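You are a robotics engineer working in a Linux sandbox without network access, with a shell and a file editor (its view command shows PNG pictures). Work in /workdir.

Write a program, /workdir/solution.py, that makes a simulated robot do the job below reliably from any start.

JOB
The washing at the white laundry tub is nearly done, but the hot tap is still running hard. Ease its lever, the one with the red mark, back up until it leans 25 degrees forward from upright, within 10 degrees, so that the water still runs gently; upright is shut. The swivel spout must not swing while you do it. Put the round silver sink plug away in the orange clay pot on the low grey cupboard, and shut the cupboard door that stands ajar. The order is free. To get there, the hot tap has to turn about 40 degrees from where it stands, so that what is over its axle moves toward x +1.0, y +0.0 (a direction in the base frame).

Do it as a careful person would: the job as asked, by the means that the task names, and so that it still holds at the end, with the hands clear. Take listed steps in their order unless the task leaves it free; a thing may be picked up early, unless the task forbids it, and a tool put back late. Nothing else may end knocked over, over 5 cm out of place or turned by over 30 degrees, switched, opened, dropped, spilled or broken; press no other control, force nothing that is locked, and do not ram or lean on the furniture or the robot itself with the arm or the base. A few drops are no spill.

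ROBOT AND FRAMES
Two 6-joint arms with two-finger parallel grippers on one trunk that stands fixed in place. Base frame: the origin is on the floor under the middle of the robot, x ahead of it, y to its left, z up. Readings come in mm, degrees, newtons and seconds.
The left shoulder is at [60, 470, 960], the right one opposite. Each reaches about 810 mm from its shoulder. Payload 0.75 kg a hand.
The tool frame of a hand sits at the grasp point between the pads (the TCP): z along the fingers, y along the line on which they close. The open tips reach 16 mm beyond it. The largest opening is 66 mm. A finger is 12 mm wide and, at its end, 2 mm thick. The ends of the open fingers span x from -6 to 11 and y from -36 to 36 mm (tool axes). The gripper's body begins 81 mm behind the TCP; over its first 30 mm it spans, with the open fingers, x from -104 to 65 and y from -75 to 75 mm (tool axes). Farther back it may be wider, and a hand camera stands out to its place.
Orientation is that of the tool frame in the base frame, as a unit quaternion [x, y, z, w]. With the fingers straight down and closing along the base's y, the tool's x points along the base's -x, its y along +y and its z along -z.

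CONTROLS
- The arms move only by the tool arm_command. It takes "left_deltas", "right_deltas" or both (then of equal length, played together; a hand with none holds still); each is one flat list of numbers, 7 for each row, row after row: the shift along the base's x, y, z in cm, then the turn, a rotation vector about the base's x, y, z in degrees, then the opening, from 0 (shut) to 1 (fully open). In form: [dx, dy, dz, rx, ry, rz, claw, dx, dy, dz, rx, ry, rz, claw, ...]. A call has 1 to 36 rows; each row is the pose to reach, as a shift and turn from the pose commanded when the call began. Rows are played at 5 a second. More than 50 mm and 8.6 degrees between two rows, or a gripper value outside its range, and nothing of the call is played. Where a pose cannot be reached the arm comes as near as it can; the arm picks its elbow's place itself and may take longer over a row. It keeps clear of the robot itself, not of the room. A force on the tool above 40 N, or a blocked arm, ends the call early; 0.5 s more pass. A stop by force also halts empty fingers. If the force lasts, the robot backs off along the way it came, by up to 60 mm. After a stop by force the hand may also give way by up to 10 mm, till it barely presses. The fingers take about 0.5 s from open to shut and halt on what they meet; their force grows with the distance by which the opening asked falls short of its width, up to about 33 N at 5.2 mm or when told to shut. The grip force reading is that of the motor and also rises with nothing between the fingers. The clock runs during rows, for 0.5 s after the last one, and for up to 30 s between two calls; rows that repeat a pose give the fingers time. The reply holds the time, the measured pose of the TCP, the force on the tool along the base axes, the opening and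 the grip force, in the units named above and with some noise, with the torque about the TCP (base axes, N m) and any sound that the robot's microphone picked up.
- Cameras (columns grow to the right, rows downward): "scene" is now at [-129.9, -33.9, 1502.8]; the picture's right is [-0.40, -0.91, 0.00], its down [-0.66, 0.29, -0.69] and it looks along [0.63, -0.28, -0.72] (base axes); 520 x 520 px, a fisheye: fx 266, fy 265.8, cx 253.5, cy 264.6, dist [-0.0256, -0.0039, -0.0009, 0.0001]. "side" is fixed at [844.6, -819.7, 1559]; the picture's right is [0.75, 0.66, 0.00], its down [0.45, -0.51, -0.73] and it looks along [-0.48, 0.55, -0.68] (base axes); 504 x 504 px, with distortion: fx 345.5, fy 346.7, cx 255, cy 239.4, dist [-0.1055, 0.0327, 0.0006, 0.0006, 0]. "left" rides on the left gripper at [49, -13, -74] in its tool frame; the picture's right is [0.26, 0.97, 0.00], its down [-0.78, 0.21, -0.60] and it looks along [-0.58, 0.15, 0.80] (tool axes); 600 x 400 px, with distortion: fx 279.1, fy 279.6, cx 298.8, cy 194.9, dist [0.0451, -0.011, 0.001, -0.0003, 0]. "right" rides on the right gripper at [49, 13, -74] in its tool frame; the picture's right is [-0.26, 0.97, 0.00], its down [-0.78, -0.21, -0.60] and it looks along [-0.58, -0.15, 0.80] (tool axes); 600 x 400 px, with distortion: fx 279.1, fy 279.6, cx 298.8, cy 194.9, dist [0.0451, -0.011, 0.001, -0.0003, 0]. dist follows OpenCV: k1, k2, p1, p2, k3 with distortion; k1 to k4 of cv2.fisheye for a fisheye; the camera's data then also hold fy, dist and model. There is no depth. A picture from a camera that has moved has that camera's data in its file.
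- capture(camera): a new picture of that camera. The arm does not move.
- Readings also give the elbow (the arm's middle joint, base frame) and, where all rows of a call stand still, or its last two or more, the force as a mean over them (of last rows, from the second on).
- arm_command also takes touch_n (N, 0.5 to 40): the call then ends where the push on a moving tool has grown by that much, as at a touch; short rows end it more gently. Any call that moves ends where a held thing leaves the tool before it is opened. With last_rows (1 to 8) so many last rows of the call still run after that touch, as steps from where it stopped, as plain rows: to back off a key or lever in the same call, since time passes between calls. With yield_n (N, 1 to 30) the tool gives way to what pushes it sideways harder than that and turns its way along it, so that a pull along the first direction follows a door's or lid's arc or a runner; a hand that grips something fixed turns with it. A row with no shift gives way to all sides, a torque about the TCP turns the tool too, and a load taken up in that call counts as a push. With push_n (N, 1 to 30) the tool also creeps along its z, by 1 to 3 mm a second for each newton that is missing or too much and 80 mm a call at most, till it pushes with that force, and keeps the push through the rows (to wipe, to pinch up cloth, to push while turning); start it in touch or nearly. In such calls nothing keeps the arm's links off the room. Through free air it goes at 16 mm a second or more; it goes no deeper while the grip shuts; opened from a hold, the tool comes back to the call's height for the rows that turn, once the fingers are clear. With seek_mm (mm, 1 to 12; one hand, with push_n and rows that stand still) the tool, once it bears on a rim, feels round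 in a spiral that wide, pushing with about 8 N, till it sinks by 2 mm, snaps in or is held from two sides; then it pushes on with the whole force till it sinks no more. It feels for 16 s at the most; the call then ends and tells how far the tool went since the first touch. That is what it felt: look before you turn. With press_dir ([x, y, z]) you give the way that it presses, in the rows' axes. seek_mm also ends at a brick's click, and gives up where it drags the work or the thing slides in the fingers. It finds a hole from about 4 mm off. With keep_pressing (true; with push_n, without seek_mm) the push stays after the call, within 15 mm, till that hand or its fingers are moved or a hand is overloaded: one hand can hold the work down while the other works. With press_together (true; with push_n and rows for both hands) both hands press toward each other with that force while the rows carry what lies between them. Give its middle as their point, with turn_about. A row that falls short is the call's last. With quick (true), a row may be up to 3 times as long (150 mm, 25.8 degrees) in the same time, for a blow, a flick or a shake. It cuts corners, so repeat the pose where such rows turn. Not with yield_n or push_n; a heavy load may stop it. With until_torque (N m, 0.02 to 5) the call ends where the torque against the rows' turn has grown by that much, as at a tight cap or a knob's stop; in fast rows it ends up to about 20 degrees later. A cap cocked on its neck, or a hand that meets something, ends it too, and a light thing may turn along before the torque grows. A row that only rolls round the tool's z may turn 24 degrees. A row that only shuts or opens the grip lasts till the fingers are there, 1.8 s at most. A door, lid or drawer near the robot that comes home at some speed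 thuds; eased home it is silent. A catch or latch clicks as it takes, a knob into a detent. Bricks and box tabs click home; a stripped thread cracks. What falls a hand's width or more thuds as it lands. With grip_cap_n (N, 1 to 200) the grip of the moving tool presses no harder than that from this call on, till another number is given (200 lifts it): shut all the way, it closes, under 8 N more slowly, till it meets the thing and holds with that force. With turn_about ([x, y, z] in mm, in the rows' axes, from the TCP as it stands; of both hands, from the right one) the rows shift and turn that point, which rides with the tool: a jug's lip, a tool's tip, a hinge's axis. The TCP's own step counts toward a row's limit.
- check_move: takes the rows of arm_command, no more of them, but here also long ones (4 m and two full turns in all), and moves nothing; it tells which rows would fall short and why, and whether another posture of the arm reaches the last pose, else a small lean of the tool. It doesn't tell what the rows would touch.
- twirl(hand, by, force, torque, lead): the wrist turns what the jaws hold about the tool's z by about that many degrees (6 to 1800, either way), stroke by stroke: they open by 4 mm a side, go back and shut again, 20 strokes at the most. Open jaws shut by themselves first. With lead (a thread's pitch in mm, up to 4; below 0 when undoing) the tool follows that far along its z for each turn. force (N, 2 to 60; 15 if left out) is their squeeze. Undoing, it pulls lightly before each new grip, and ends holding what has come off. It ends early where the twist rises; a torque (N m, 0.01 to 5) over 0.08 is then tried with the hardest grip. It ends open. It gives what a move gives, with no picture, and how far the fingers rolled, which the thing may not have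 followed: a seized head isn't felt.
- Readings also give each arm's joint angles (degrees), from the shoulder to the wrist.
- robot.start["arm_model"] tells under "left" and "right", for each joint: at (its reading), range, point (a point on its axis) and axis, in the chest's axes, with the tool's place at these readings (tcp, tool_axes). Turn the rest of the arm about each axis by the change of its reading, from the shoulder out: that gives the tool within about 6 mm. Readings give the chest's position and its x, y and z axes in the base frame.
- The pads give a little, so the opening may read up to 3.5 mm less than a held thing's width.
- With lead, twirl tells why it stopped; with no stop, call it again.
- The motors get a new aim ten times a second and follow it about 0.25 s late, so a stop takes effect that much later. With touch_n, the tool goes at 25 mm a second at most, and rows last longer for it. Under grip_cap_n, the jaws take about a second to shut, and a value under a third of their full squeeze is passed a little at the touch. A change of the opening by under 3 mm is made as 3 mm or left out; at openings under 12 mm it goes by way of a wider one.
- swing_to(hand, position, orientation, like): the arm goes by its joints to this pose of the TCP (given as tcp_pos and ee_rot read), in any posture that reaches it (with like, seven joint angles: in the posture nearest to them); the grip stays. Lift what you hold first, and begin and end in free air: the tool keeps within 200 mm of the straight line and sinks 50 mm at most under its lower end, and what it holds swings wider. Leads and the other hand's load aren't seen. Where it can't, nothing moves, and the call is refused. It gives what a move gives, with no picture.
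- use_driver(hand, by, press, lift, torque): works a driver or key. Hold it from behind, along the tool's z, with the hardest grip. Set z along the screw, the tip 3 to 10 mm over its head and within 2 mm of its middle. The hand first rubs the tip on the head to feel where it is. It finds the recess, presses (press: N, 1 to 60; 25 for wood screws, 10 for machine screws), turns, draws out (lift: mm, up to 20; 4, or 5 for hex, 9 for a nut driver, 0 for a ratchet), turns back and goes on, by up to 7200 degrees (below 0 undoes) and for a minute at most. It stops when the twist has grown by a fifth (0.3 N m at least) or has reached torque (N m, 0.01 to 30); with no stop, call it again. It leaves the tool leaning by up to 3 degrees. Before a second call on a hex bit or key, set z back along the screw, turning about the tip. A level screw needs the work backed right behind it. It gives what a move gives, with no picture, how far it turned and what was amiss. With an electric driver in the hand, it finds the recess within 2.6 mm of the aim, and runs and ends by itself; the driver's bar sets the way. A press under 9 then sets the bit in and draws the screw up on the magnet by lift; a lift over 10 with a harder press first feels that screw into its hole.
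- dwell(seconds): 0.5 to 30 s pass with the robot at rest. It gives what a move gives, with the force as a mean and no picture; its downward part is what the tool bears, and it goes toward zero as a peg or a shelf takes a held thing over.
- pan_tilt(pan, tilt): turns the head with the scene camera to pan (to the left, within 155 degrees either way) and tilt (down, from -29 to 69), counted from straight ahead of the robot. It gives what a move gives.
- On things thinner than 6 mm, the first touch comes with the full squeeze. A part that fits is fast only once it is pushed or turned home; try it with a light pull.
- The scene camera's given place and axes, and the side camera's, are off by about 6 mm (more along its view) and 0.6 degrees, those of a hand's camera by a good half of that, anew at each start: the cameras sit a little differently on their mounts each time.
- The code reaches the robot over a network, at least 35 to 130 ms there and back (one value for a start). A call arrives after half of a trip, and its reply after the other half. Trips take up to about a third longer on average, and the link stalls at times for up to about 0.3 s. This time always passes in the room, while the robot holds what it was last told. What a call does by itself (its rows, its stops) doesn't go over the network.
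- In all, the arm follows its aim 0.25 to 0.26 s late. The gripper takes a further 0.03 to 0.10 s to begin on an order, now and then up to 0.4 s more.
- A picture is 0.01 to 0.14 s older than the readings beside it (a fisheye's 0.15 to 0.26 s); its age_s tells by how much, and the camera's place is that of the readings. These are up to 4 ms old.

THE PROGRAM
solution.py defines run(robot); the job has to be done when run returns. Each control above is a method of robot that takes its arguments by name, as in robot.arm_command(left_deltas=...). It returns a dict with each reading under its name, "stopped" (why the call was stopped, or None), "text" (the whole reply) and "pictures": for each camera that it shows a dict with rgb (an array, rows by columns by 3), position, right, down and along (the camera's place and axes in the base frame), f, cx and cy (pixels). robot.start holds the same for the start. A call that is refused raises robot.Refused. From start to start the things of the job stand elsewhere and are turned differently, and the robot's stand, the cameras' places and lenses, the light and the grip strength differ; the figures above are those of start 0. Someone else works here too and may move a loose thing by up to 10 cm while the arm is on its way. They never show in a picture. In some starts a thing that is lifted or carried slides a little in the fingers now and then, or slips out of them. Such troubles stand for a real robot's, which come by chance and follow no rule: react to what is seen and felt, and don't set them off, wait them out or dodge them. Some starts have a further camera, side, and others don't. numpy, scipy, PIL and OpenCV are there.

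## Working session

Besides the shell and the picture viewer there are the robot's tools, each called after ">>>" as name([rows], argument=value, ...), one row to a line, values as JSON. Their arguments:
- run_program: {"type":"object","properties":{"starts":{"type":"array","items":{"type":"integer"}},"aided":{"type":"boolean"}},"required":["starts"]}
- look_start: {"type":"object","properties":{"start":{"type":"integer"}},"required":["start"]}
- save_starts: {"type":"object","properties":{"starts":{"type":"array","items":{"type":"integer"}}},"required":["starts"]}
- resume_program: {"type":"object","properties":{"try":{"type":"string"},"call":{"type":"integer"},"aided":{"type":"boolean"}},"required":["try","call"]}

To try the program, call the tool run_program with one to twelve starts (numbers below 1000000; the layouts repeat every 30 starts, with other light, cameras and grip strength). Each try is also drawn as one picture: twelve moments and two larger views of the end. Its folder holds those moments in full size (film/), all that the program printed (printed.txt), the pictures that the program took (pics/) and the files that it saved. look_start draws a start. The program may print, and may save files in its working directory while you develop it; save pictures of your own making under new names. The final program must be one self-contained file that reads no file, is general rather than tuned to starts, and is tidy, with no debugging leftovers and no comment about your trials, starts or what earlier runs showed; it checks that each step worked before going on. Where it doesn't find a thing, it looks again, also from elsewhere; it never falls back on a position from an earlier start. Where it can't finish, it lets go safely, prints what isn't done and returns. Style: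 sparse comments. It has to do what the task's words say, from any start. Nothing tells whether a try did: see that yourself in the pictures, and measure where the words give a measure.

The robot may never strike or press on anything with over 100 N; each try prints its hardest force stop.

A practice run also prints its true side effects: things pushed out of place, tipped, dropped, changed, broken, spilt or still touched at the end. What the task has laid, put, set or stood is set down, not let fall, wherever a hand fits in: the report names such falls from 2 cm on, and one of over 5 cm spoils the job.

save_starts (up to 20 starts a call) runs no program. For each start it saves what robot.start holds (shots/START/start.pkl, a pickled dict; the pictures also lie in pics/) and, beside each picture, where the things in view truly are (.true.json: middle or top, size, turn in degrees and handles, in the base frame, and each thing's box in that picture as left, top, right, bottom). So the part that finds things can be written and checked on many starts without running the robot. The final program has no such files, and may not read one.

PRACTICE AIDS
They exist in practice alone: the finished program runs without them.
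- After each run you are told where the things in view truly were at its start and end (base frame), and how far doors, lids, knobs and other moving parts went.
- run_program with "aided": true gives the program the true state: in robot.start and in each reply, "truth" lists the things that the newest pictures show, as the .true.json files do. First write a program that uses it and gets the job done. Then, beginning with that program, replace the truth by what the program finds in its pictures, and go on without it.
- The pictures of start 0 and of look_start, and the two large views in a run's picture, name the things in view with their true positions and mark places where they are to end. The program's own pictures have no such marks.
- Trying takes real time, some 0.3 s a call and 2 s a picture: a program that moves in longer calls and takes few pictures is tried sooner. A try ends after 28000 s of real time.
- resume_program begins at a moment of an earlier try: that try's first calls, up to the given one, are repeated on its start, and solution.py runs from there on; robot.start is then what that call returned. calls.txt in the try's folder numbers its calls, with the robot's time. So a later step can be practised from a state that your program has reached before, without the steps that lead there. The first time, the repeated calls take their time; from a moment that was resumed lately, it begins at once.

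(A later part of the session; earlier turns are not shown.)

```bash
cd /workdir; cat > dev/mont.py <<'E'
import sys,cv2,numpy as np
def mont(files,out,cols,w,h=None,labels=None):
    ims=[]
    for i,f in enumerate(files):
        im=cv2.imread(f) if isinstance(f,str) else f
        if im is None: im=np.zeros((10,10,3),np.uint8)
        hh=h or int(w*im.shape[0]/im.shape[1])
        im=cv2.resize(im,(w,hh),interpolation=cv2.INTER_AREA if w<im.shape[1] else cv2.INTER_CUBIC)
        if labels: cv2.putText(im,str(labels[i]),(5,18),0,0.6,(0,255,255),2)
        ims.append(im)
    H=max(i.shape[0] for i in ims)
    ims=[np.pad(i,((0,H-i.shape[0]),(0,0),(0,0))) for i in ims]
    while len(ims)%cols: ims.append(np.zeros_like(ims[0]))
    cv2.imwrite(out,np.vstack([np.hstack(ims[i:i+cols]) for i in range(0,len(ims),cols)]))
if __name__=='__main__':
    out,cols,w=sys.argv[1],int(sys.argv[2]),int(sys.argv[3])
    fs=sys.argv[4:]
    mont(fs,out,cols,w,labels=[ '/'.join(f.replace('/pics','').split('/')[-2:])[:-4] for f in fs])
E
python3 dev/mont.py dev/m1.png 3 520 $(for i in 1 2 3 4 5 6 7 8 9; do echo shots/$i/pics/000_scene.png; done)
python3 dev/mont.py dev/m2.png 3 520 $(for i in 10 11 12 13 14 15 16 17 18; do echo shots/$i/pics/000_scene.png; done)
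```

```text
(no output)
```

View /workdir/dev/m1.png

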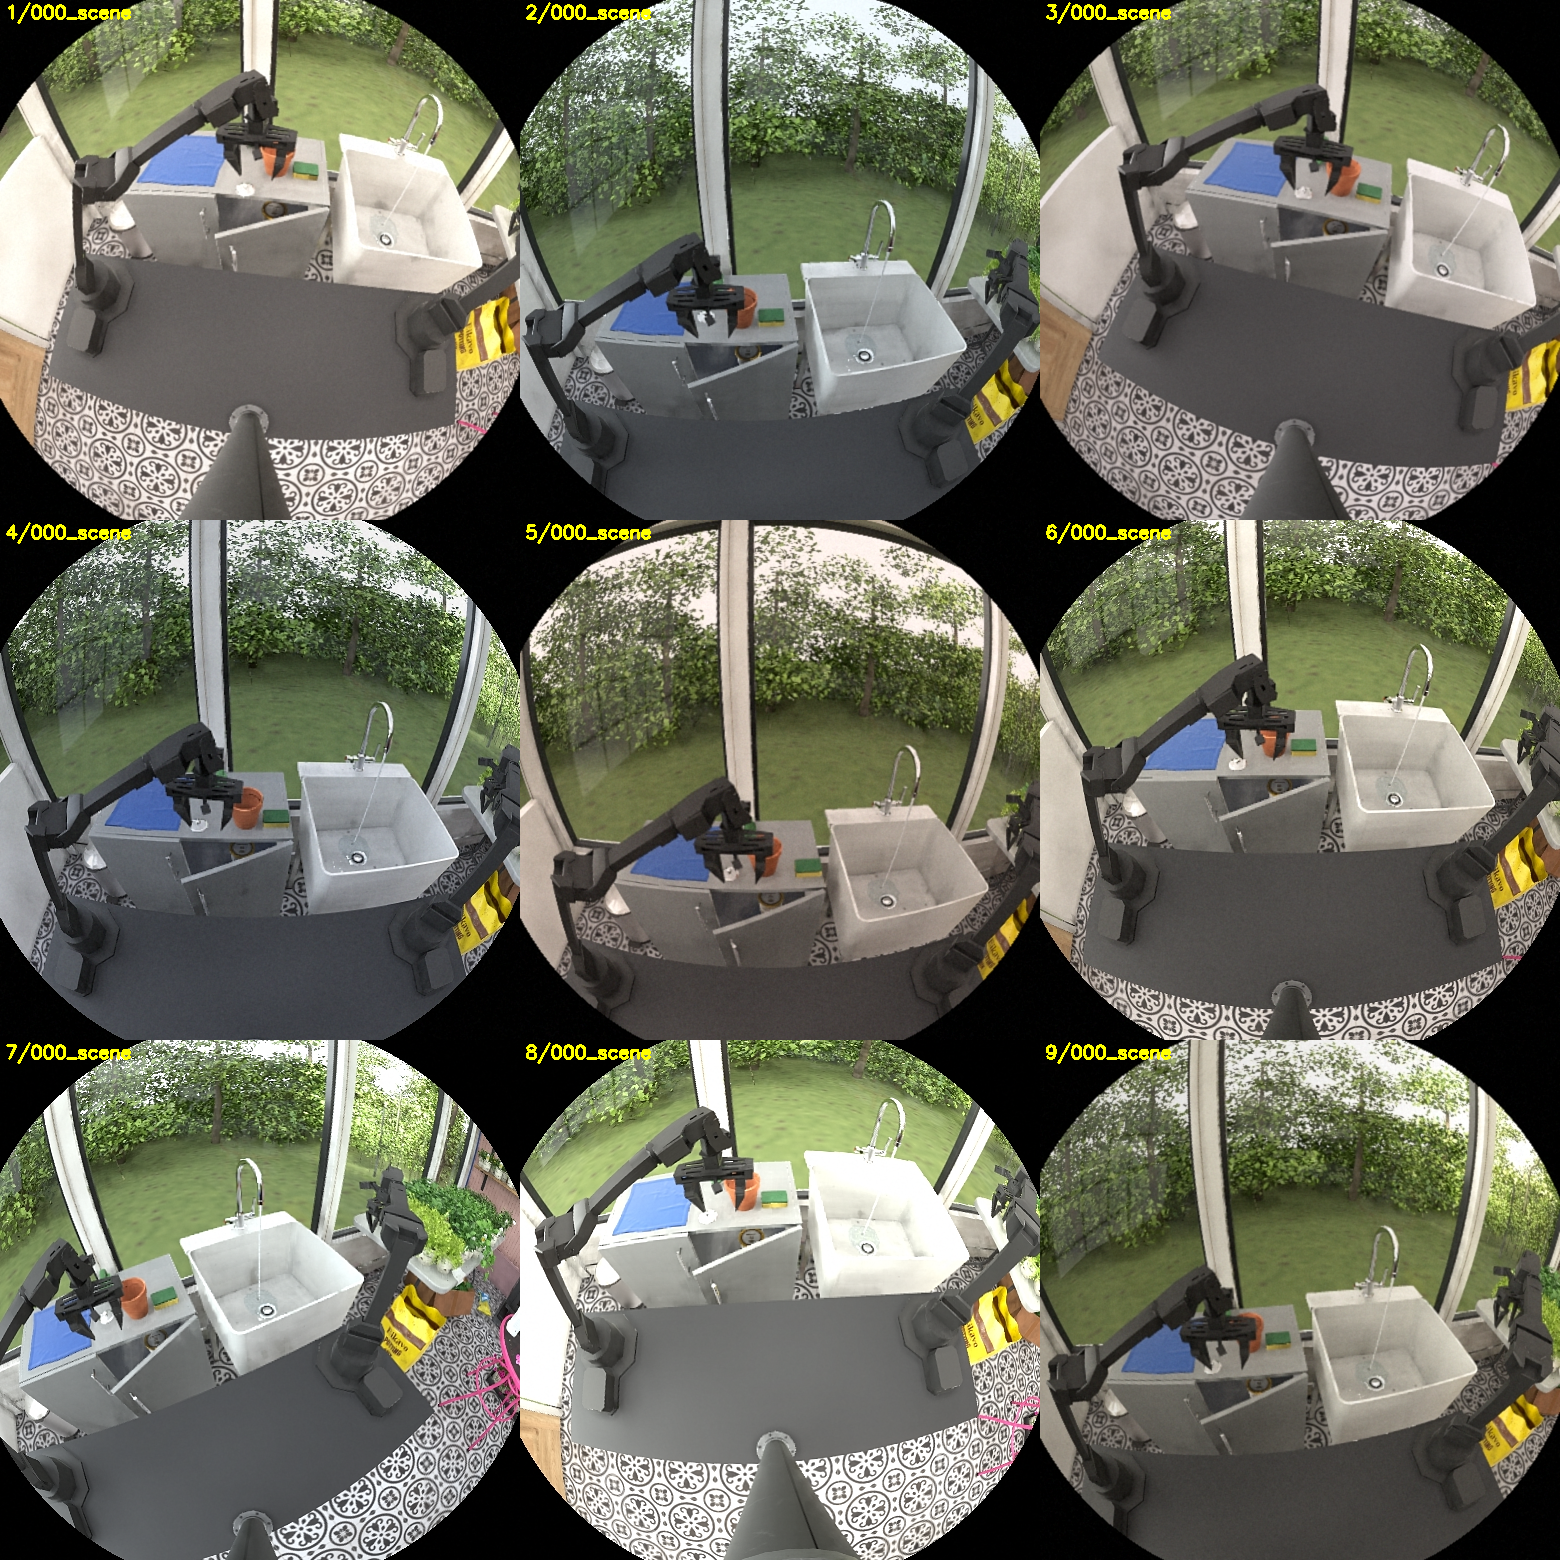

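```bash
cd /workdir; python3 dev/mont.py dev/m1.png 4 400 $(for i in `seq 0 19`; do echo shots/$i/pics/000_left.png; done)
python3 - <<'E'
import cv2,numpy as np,sys
sys.path.insert(0,'dev')
from mont import mont
import json
for s in range(20):
    print(s,json.load(open(f'shots/{s}/pics/000_side.json'))['position'],end='; ')
im=cv2.imread('shots/0/pics/000_side.png')
cv2.imwrite('dev/m2.png',cv2.resize(im[240:460,270:450],None,fx=4,fy=4,interpolation=cv2.INTER_CUBIC))
E
```

```text
0 [844.6, -819.7, 1559.0]; 1 [330.5, 931.3, 1498.6]; 2 [550.1, 954.2, 1502.3]; 3 [484.8, 1199.5, 1870.0]; 4 [610.5, 595.8, 1400.0]; 5 [500.8, 918.9, 1518.9]; 6 [184.2, 523.3, 1951.6]; 7 [295.0, 728.5, 1799.6]; 8 [463.0, 1055.4, 2045.5]; 9 [682.4, -793.0, 1624.7]; 10 [802.2, -712.8, 1672.8]; 11 [351.3, 679.2, 1347.1]; 12 [557.4, 588.1, 1378.8]; 13 [562.2, 599.8, 1428.0]; 14 [236.9, 355.9, 1645.8]; 15 [618.0, 529.3, 1483.8]; 16 [272.3, 927.4, 1544.0]; 17 [563.2, 645.4, 1333.2]; 18 [435.4, 487.1, 1555.7]; 19 [684.1, 814.5, 1718.2]; 
```

View /workdir/dev/m1.png

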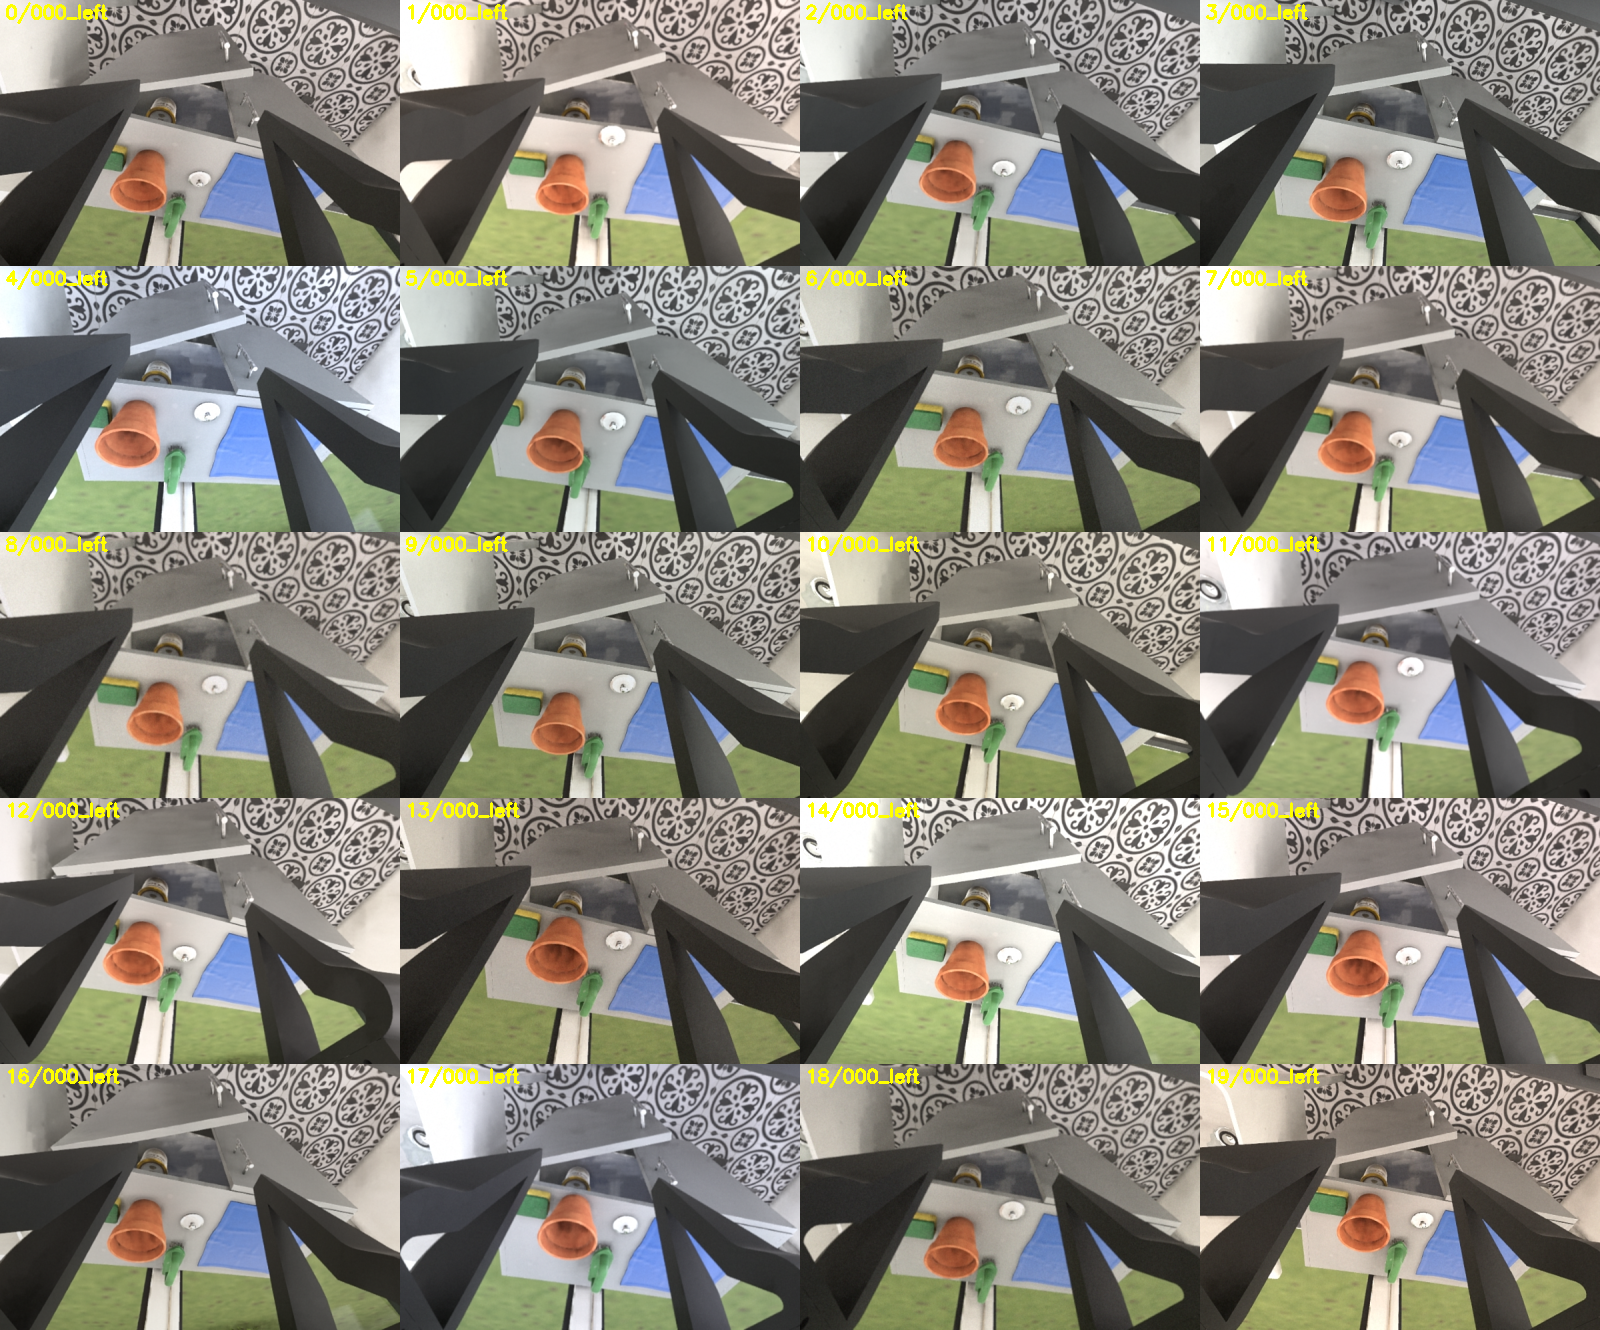

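View /workdir/dev/m2.png

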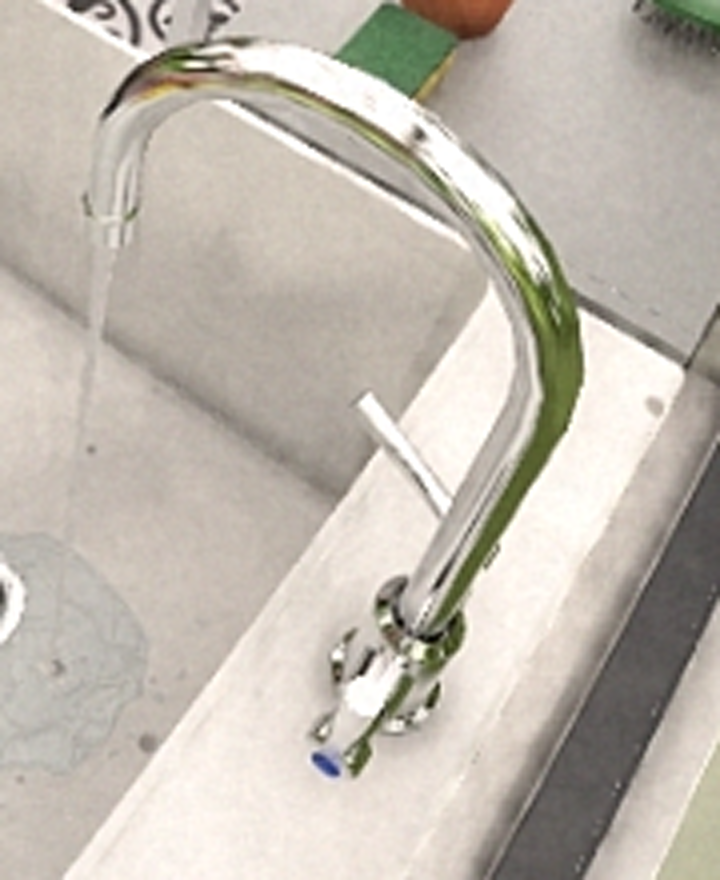

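```bash
cd /workdir; cat > dev/base.py <<'E'
import pickle
import numpy as np
import cv2
from scipy.spatial.transform import Rotation as Rot


def unit(v):
    v = np.asarray(v, float)
    return v / np.linalg.norm(v, axis=-1, keepdims=True)


def aim(yaw, pitch, roll=0.0):
    """Tool axes for fingers heading `yaw` and dipping by `pitch`, rolled about their own axis."""
    level = np.array([[0, 0, 1.0], [0, 1, 0], [-1, 0, 0]])
    return Rot.from_euler("ZYX", [yaw, pitch, roll], degrees=True).as_matrix() @ level


class Cam:
    def __init__(self, pic):
        self.rgb = pic.get("rgb")
        self.pos = np.array(pic["position"], float)
        u, _, vt = np.linalg.svd(np.array([pic["right"], pic["down"], pic["along"]], float).T)
        self.R = u @ vt
        self.K = np.array([[pic["f"], 0, pic["cx"]], [0, pic.get("fy", pic["f"]), pic["cy"]], [0, 0, 1.0]])
        self.fisheye = pic.get("model") == "fisheye"
        self.dist = np.array(pic.get("dist", np.zeros(5)), float)

    def project(self, pts):
        pts = np.asarray(pts, float)
        q = (pts.reshape(-1, 3) - self.pos) @ self.R
        d = self.dist
        if self.fisheye:
            r = np.hypot(q[:, 0], q[:, 1]) + 1e-9
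            t = np.arctan2(r, q[:, 2])
            s = t * (1 + t**2 * (d[0] + t**2 * (d[1] + t**2 * (d[2] + t**2 * d[3])))) / r
            x, y = q[:, 0] * s, q[:, 1] * s
        else:
            z = np.maximum(q[:, 2], 1e-3)
            a, b = q[:, 0] / z, q[:, 1] / z
            r2 = np.minimum(a * a + b * b, 3.0)
            s = 1 + r2 * (d[0] + r2 * (d[1] + r2 * d[4]))
            x = a * s + 2 * d[2] * a * b + d[3] * (r2 + 2 * a * a)
            y = b * s + d[2] * (r2 + 2 * b * b) + 2 * d[3] * a * b
        uv = np.stack([x * self.K[0, 0] + self.K[0, 2], y * self.K[1, 1] + self.K[1, 2]], -1)
        return uv.reshape(pts.shape[:-1] + (2,))

    def rays(self, uv):
        uv = np.asarray(uv, float)
        p = uv.reshape(-1, 1, 2)
        if self.fisheye:
            n = cv2.fisheye.undistortPoints(p, self.K, self.dist[:4])
        else:
            n = cv2.undistortPoints(p, self.K, self.dist)
        d = np.c_[n.reshape(-1, 2), np.ones(len(p))] @ self.R.T
        return unit(d).reshape(uv.shape[:-1] + (3,))

    def on_level(self, uv, z):
        d = self.rays(uv)
        return self.pos + d * ((z - self.pos[2]) / d[..., 2:])
E
cat > dev/x_common.py <<'E'
LOG = []
def keep(tag, r):
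    LOG.append((tag, r))
def dump():
    pickle.dump(LOG, open('log.pkl', 'wb'))

class Arm:
    def __init__(self, robot, side, st):
        self.robot, self.side, self.st = robot, side, st
    @property
    def r(self): return self.st['r']
    @property
    def pos(self): return np.array(self.r[self.side + '_tcp_pos'], float)
    @property
    def R(self): return Rot.from_quat(self.r[self.side + '_ee_rot']).as_matrix()
    def go(self, pos=None, R=None, claw=1.0, step=30, turn=7, hold=1, tag='', **kw):
        d = np.zeros(3) if pos is None else np.asarray(pos, float) - self.pos
        w = np.zeros(3) if R is None else Rot.from_matrix(R @ self.R.T).as_rotvec(degrees=True)
        n = int(max(1, np.ceil(np.linalg.norm(d) / step), np.ceil(np.linalg.norm(w) / turn)))
        n = min(n, 36 - hold)
        rows = [[*(d * k / n / 10), *(w * k / n), claw] for k in range(1, n + 1)]
        rows += [rows[-1]] * hold
        r = self.robot.arm_command(**{self.side + '_deltas': [float(x) for row in rows for x in row]}, **kw)
        self.st['r'] = r
        keep(tag, r)
        e = Rot.from_matrix((R if R is not None else self.R) @ self.R.T).as_rotvec(degrees=True)
        print(tag, 't', r['t'], 'pos', self.pos, 'err', None if pos is None else (self.pos - pos).round(1), e.round(1), 'F', r[self.side + '_contact_force'], 'w', r[self.side + '_width'], 'J', r[self.side + '_joint angles'], r['stopped'], list(r['pictures']))
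        return r
    def snap(self, tag='', cam=None):
        r = self.robot.capture(camera=cam or self.side)
        keep('snap ' + tag, r)
        return r

def truth(r):
    return {t['name']: t for t in r['truth']}
E
cat > dev/x1.py <<'E'
def run(robot):
    st = {'r': robot.start}
    keep('start', robot.start)
    print(type(robot.start['truth']), str(robot.start['truth'])[:300])
    T = truth(robot.start)
    L, Rr = Arm(robot, 'left', st), Arm(robot, 'right', st)
    try:
        piv = np.array(T['hot tap']['pivot']); hy = T['hot tap']['handles'][0][1]
        r = Rr.go([380, hy + 60, 1100], aim(0, 50), tag='r0')
        print(r['text'])
        print({k: v for k, v in r.items() if k not in ('text', 'pictures', 'truth')})
        r = Rr.snap('r0'); print(r['text'], list(r))
        Rr.go([560, hy + 60, 1000], aim(0, 45), tag='r1'); Rr.snap('r1')
        Rr.go([640, hy + 40, 970], aim(-10, 25), tag='r2'); Rr.snap('r2')
        Rr.go([700, hy + 20, 950], aim(-10, 10), tag='r3'); Rr.snap('r3')
        r = robot.pan_tilt(pan=-20, tilt=30); keep('pt', r); print(list(r['pictures']))
        Rr.snap('r3', 'scene'); Rr.snap('r3', 'side')
        p = np.array(T['plug']['centre'])
        L.go([p[0] - 60, p[1], 1000], aim(0, 80), tag='l1'); L.snap('l1')
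        L.go([p[0], p[1], 900], aim(0, 80), tag='l2'); L.snap('l2')
        L.go([p[0], p[1], 860], aim(0, 80), tag='l3'); L.snap('l3')
        L.snap('l3', 'scene'); L.snap('l3', 'side')
    finally:
        dump()
E
cat dev/base.py dev/x_common.py dev/x1.py > solution.py
```

```text
(no output)
```

>>> run_program(starts=[0], aided=true)

```text
start 0: the program ran to its end; ended at 17 s after 19 calls; force stops 0; side effects: none; picture: runs/002_start0/film.png
truly, at the start (base frame, mm): hot tap middle [815.0, -417.0, 919.0], turned to 65.0 degrees (shut 0.0, open 85.0); plug middle [646.0, 213.0, 813.0], turned -54.0 degrees; clay pot middle [614.0, 60.0, 858.0], turned 180.0 degrees; right low cupboard door middle [391.0, 46.0, 441.0], turned to 25.0 degrees (shut 0.0, open 108.0); tap spout middle [756.0, -480.0, 1130.0], turned to 0.0 degrees (shut 0.0, open 60.0)
truly, at the end (base frame, mm): hot tap middle [815.0, -417.0, 919.0], turned to 65.0 degrees (shut 0.0, open 85.0); plug middle [646.0, 213.0, 813.0], turned -54.0 degrees; clay pot middle [614.0, 60.0, 858.0], turned 180.0 degrees; right low cupboard door middle [391.0, 46.0, 441.0], turned to 25.0 degrees (shut 0.0, open 108.0); tap spout middle [756.0, -480.0, 1130.0], turned to 0.0 degrees (shut 0.0, open 60.0); cold tap middle [834.0, -544.0, 931.0], turned to 0.0 degrees (shut 0.0, open 85.0); scrubbing brush middle [797.0, 170.0, 842.0], turned 180.0 degrees; microfibre cloth middle [679.0, 429.0, 803.0], its own corners [[849.0, 594.0, 803.0], [525.0, 596.0, 804.0], [517.0, 273.0, 803.0], [840.0, 271.0, 805.0]], 100% lying open; sponge middle [614.0, -50.0, 816.0]; lid middle [640.0, 50.0, 555.0], turned -90.0 degrees
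truly, parts that move: hot tap turns from 0 (shut) to 85 (open) degrees: 65 at the start, 65 to 65 on the way, 65 at the end; right low cupboard door turns from 0 (shut) to 108 (open) degrees: 25 at the start, 25 to 25 on the way, 25 at the end; tap spout turns from 0 (shut) to 60 (open) degrees: 0 at the start, 0 to 0 on the way, 0 at the end; cold tap turns from 0 (shut) to 85 (open) degrees: 0 at the start, 0 to 0 on the way, 0 at the end
 -0.01, -0.01]
left_width: 66.0
left_grasp_force: 0.1
left_joint angles: [60.0, 13.7, 0.0, 63.9, 0.0, 103.0, 59.9]
left_elbow: [124.1, 358.1, 1237.1]
right_tcp_pos: [378.1, -349.3, 1105.5]
right_ee_rot: [0.001, 0.938, -0.007, 0.345]
right_contact_force: [-2.4, -2.6, 3.2]
right_torque: [-0.11, 0.31, -0.12]
right_width: 66.0
right_grasp_force: 0.1
right_joint angles: [33.3, -25.3, 0.0, 115.1, -25.7, 58.0, 40.9]
right_elbow: [-2.3, -510.9, 1257.1]
right joints allow a turn about the tool's z of: [130.0, -210.0]
chest position: [0.1, -0.1, 960.0]
chest axes: [[1.0, 0.0, 0.0], [0.0, 1.0, 0.0], [0.0, 0.0, 1.0]]
head pan, tilt: [-23.8, 46.4]
{'stopped': None, 't': 3.6, 'left_tcp_pos': [269.9, 106.4, 1101.8], 'left_ee_rot': [0.001, 1.0, 0.005, -0.003], 'left_contact_force': [-0.6, 1.1, -1.6], 'left_torque': [-0.22, -0.01, -0.01], 'left_width': 66.0, 'left_grasp_force': 0.1, 'left_joint angles': [60.0, 13.7, 0.0, 63.9, 0.0, 103.0, 59.9], 'left_elbow': [124.1, 358.1, 1237.1], 'right_tcp_pos': [378.1, -349.3, 1105.5], 'right_ee_rot': [0.001, 0.938, -0.007, 0.345], 'right_contact_force': [-2.4, -2.6, 3.2], 'right_torque': [-0.11, 0.31, -0.12], 'right_width': 66.0, 'right_grasp_force': 0.1, 'right_joint angles': [33.3, -25.3, 0.0, 115.1, -25.7, 58.0, 40.9], 'right_elbow': [-2.3, -510.9, 1257.1], "right joints allow a turn about the tool's z of":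 [130.0, -210.0], 'chest position': [0.1, -0.1, 960.0], 'chest axes': [[1.0, 0.0, 0.0], [0.0, 1.0, 0.0], [0.0, 0.0, 1.0]], 'head pan, tilt': [-23.8, 46.4]}
taken ['stopped', 'text', 'taken', 'truth', 'pictures']
r1 t 6.0 pos [ 557.9 -346.7  993.7] err [-2.1  1.3 -6.3] [ 0.2 -1.   0.1] F [-14.4, -4.0, -0.5] w 66.0 J [19.1, 8.1, 0.0, 103.7, -28.6, 28.8, 39.3] None []
r2 t 7.7 pos [ 641.1 -365.   969. ] err [ 1.1  3.  -1. ] [-0.1  0.3 -0.4] F [-14.9, -4.1, 2.7] w 66.0 J [18.5, 22.8, 0.0, 99.7, -100.1, 25.7, 113.8] None []
r3 t 9.2 pos [ 698.2 -387.   947.4] err [-1.8  1.  -2.6] [-0.  -0.3  0. ] F [-15.7, -2.7, 5.9] w 66.0 J [14.8, 35.8, 0.0, 92.3, -134.8, 35.5, 145.3] None []
[]
l1 t 14.0 pos [585.1 213.9 999.4] err [-0.9  0.9 -0.6] [ 0.7 -0.5  0.3] F [-23.5, 11.0, -7.3] w 66.0 J [27.2, 49.3, 0.0, 24.0, -3.7, 97.9, 26.2] None []
l2 t 15.2 pos [611.2 213.2 947.8] err [-34.8   0.2  47.8] [ 0.3 -0.1  0.4] F [-11.6, 4.8, -0.4] w 66.0 J [26.3, 59.1, 0.0, 15.2, -4.0, 96.7, 25.2] None []
l3 t 16.5 pos [625.5 215.5 906.6] err [-20.5   2.5  46.6] [ 0.3 -0.  -0.3] F [-0.7, 0.4, 4.3] w 66.0 J [25.5, 63.7, 0.0, 14.1, -4.0, 93.1, 25.2] None []
```

```bash
cd /workdir; ls runs runs/002_start0 runs/002_start0/pics; cat runs/002_start0/calls.txt | cut -c1-200; head -c 1500 runs/002_start0/printed.txt; ls
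```

```text
runs:
002_start0

runs/002_start0:
calls.txt
film
film.png
log.pkl
pics
printed.txt
solution.py

runs/002_start0/pics:
000_left.json
000_left.png
000_right.json
000_right.png
000_scene.json
000_scene.png
000_side.json
000_side.png
002_right.json
002_right.png
005_right.json
005_right.png
007_right.json
007_right.png
009_right.json
009_right.png
011_scene.json
011_scene.png
012_side.json
012_side.png
014_left.json
014_left.png
016_left.json
016_left.png
019_left.json
019_left.png
020_scene.json
020_scene.png
021_side.json
021_side.png
1 3.6 s arm_command
2 3.7 s capture
3 6.0 s arm_command
4 6.1 s capture
5 7.7 s arm_command
6 7.8 s capture
7 9.2 s arm_command
8 9.3 s capture
9 10.6 s pan_tilt
10 10.7 s capture
11 10.8 s capture
12 14.0 s arm_command
13 14.0 s capture
14 15.2 s arm_command
15 15.3 s capture
16 16.5 s arm_command
17 16.6 s capture
18 16.7 s capture
19 16.8 s capture
<class 'list'> [{'name': 'hot tap', 'centre': [815.0, -417.0, 919.0], 'handles': [[775.0, -408.0, 938.0]], 'moves': 'turns', 'axis': [0.0, -1.0, 0.0], 'pivot': [834.0, -439.0, 910.0], 'now': 65.0, 'shut_open': [0.0, 85.0]}, {'name': 'plug', 'centre': [646.0, 213.0, 813.0], 'size': [68.0, 68.0, 27.0], 'yaw': -54.0,
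r0 t 3.6 pos [ 378.1 -349.3 1105.5] err [-1.9 -1.3  5.5] [0.7 0.4 0.4] F [-2.4, -2.6, 3.2] w 66.0 J [33.3, -25.3, 0.0, 115.1, -25.7, 58.0, 40.9] None []
t: 3.6
left_tcp_pos: [269.9, 106.4, 1101.8]
left_ee_rot: [0.001, 1.0, 0.005, -0.003]
left_contact_force: [-0.6, 1.1, -1.6]
left_torque: [-0.22, -0.01, -0.01]
left_width: 66.0
left_grasp_force: 0.1
left_joint angles: [60.0, 13.7, 0.0, 63.9, 0.0, 103.0, 59.9]
left_elbow: [124.1, 358.1, 1237.1]
right_tcp_pos: [378.1, -349.3, 1105.5]
right_ee_rot: [0.001, 0.938, -0.007, 0.345]
right_contact_force: [-2.4, -2.6, 3.2]
right_torque: [-0.11, 0.31, -0.12]
right_width: 66.0
right_grasp_force: 0.1
right_joint angles: [33.3, -25.3, 0.0, 115.1, -25.7, 58.0, 40.9]
right_elbow: [-2.3, -510.9, 1257.1]
right joints allow a turn about the tool's z of: [130.0, -210.0]
chest position: [0.1, -0.1, 960.0]
chest axes: [[1.0, 0.0, 0.0], [0.0, 1.0, 0.0], [0.0, 0.0, 1.0]]
head pan, tilt: [-23.8, 46.4]
{'stopped': None, 't': 3.6, 'left_tcp_pos': [269.9, 106.4, 1101.8], 'left_ee_rot': [0.001, 1.0, 0.005, -0.003], 'left_contact_force': [-0.6, 1.1, -1.6], 'left_torque': [-0.22, -0.01, -0.01], 'left_width': 66.0, 'left_grasp_force': 0.1, 'left_joidev
pics
runs
shots
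solution.py
start0
```

```bash
cd /workdir; P=runs/002_start0/pics; python3 dev/mont.py dev/m1.png 2 750 $P/002_right.png $P/005_right.png $P/007_right.png $P/009_right.png;  python3 dev/mont.py dev/m2.png 2 750 $P/011_scene.png $P/012_side.png $P/020_scene.png $P/021_side.png; python3 dev/mont.py dev/m3.png 2 750 $P/014_left.png $P/016_left.png $P/019_left.png
```

```text
(no output)
```

View /workdir/dev/m1.png

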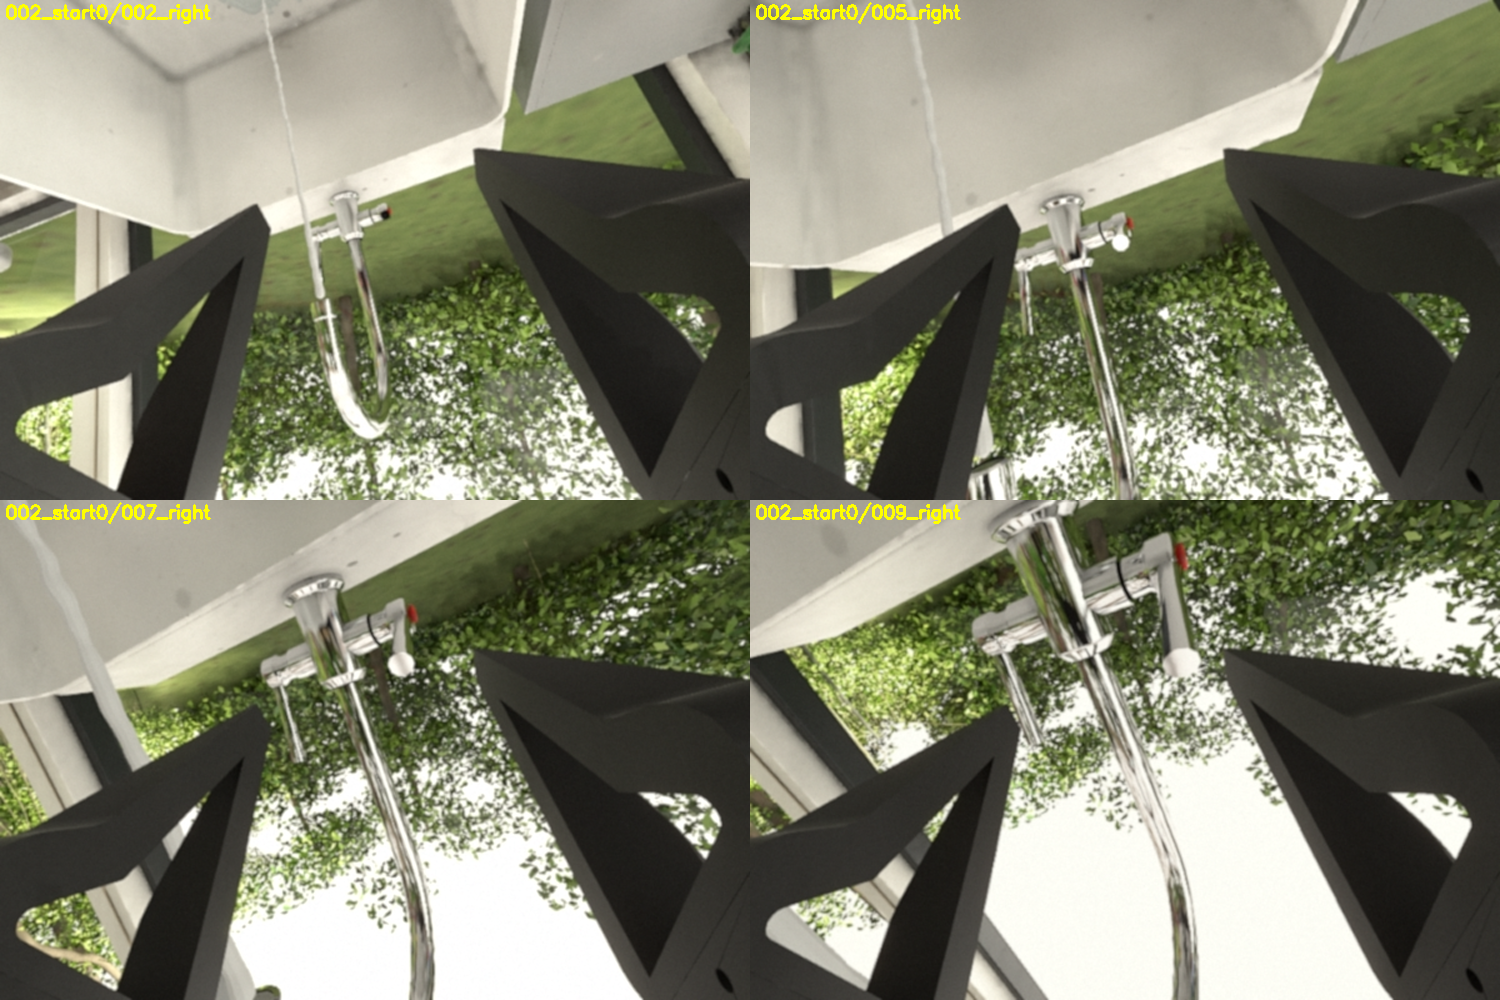

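View /workdir/dev/m2.png

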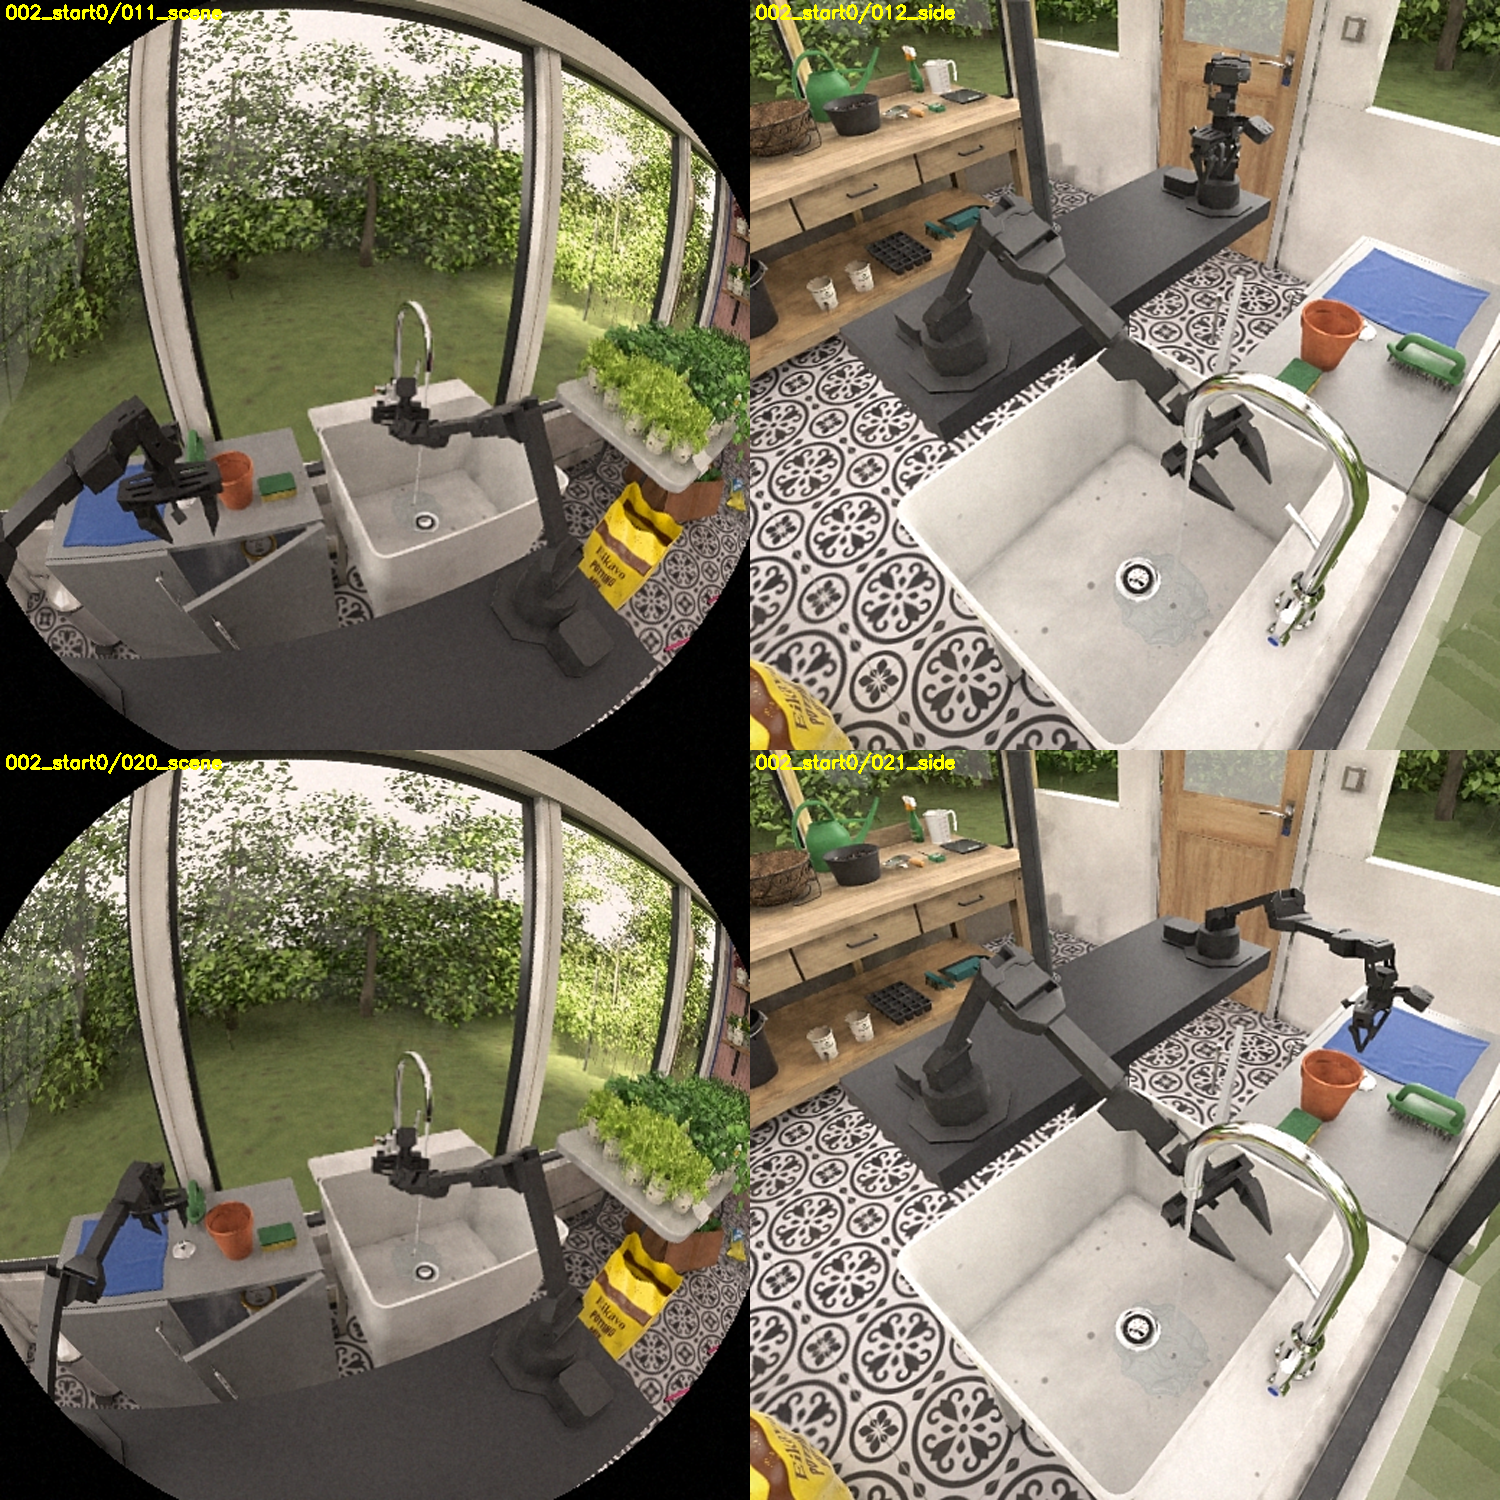

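View /workdir/dev/m3.png

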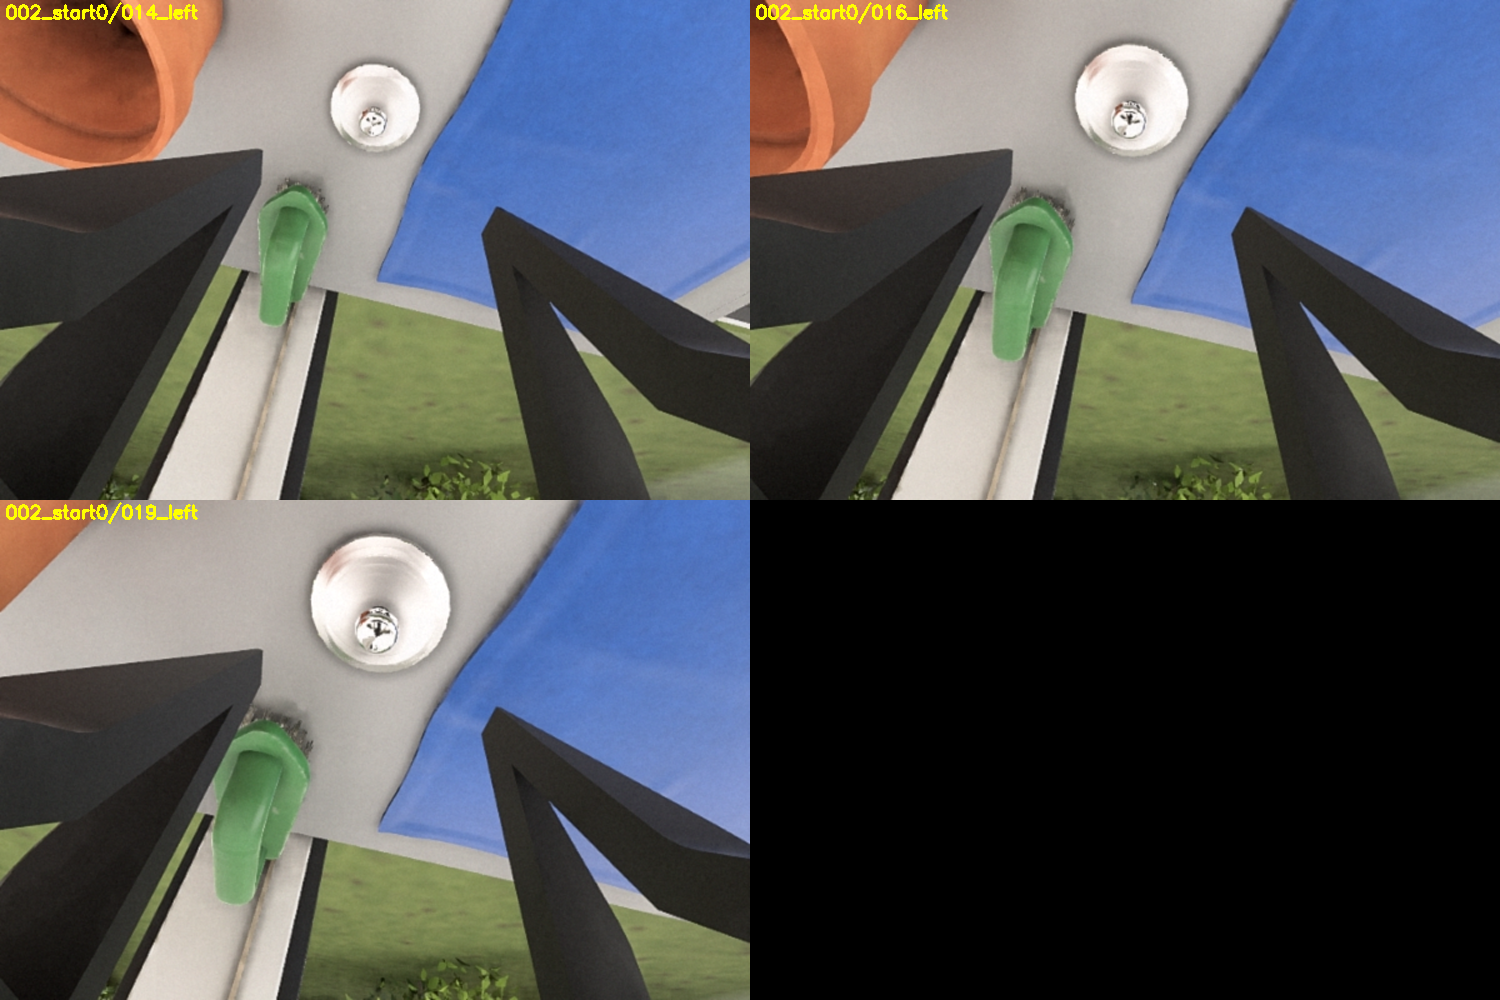

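```bash
cd /workdir; cat > dev/ov1.py <<'E'
import sys; sys.path.insert(0,'dev')
from base import *
from mont import mont
LOG=pickle.load(open('runs/002_start0/log.pkl','rb'))
ims=[]
th=np.linspace(0,2*np.pi,60)
for tag,r in LOG:
    if not tag.startswith('snap'): continue
    for n,p in r['pictures'].items():
        if n not in('left','right'): continue
        c=Cam(p); im=cv2.resize(p['rgb'][...,::-1],None,fx=2,fy=2,interpolation=cv2.INTER_CUBIC)
        def pl(P,col): cv2.polylines(im,[((c.project(P)+.5)*2-.5).round().astype(np.int32)],False,col,1)
        a=np.radians(65)
        if n=='right':
            pl([[834,-552,910],[834,-408,910],[834-80*np.sin(a),-408,910+80*np.cos(a)]],(255,0,255))
            pl([[834,-480,870],[834,-480,1100]],(255,0,255))
        else:
            pl(np.c_[646+34*np.cos(th),213+34*np.sin(th),800+0*th],(255,0,255))
            pl([[646,213,800],[646,213,827]],(255,0,255))
            pl(np.c_[614+62*np.cos(th),60+62*np.sin(th),915+0*th],(255,0,255))
        ims.append(im)
        print(tag,{k:v for k,v in p.items() if k in('position','age_s')})
mont([ims[i] for i in (1,3,4,6)],'dev/m1.png',2,750)
print(LOG[2][1]['taken'], LOG[2][1]['text'])
E
python3 dev/ov1.py
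```

```text
snap r0 {'position': array([ 292.7, -335.4, 1130.1]), 'age_s': 0.083}
snap r1 {'position': array([ 471.3, -333.9, 1013. ]), 'age_s': 0.093}
snap r2 {'position': array([ 556.4, -337.9,  955.8]), 'age_s': 0.087}
snap r3 {'position': array([ 619.8, -360.6,  912.8]), 'age_s': 0.094}
snap l1 {'position': array([ 524.7,  202.1, 1063.9]), 'age_s': 0.083}
snap l2 {'position': array([ 550.1,  200.5, 1012. ]), 'age_s': 0.089}
snap l3 {'position': array([564.6, 202.9, 970.6]), 'age_s': 0.106}
 taken
```

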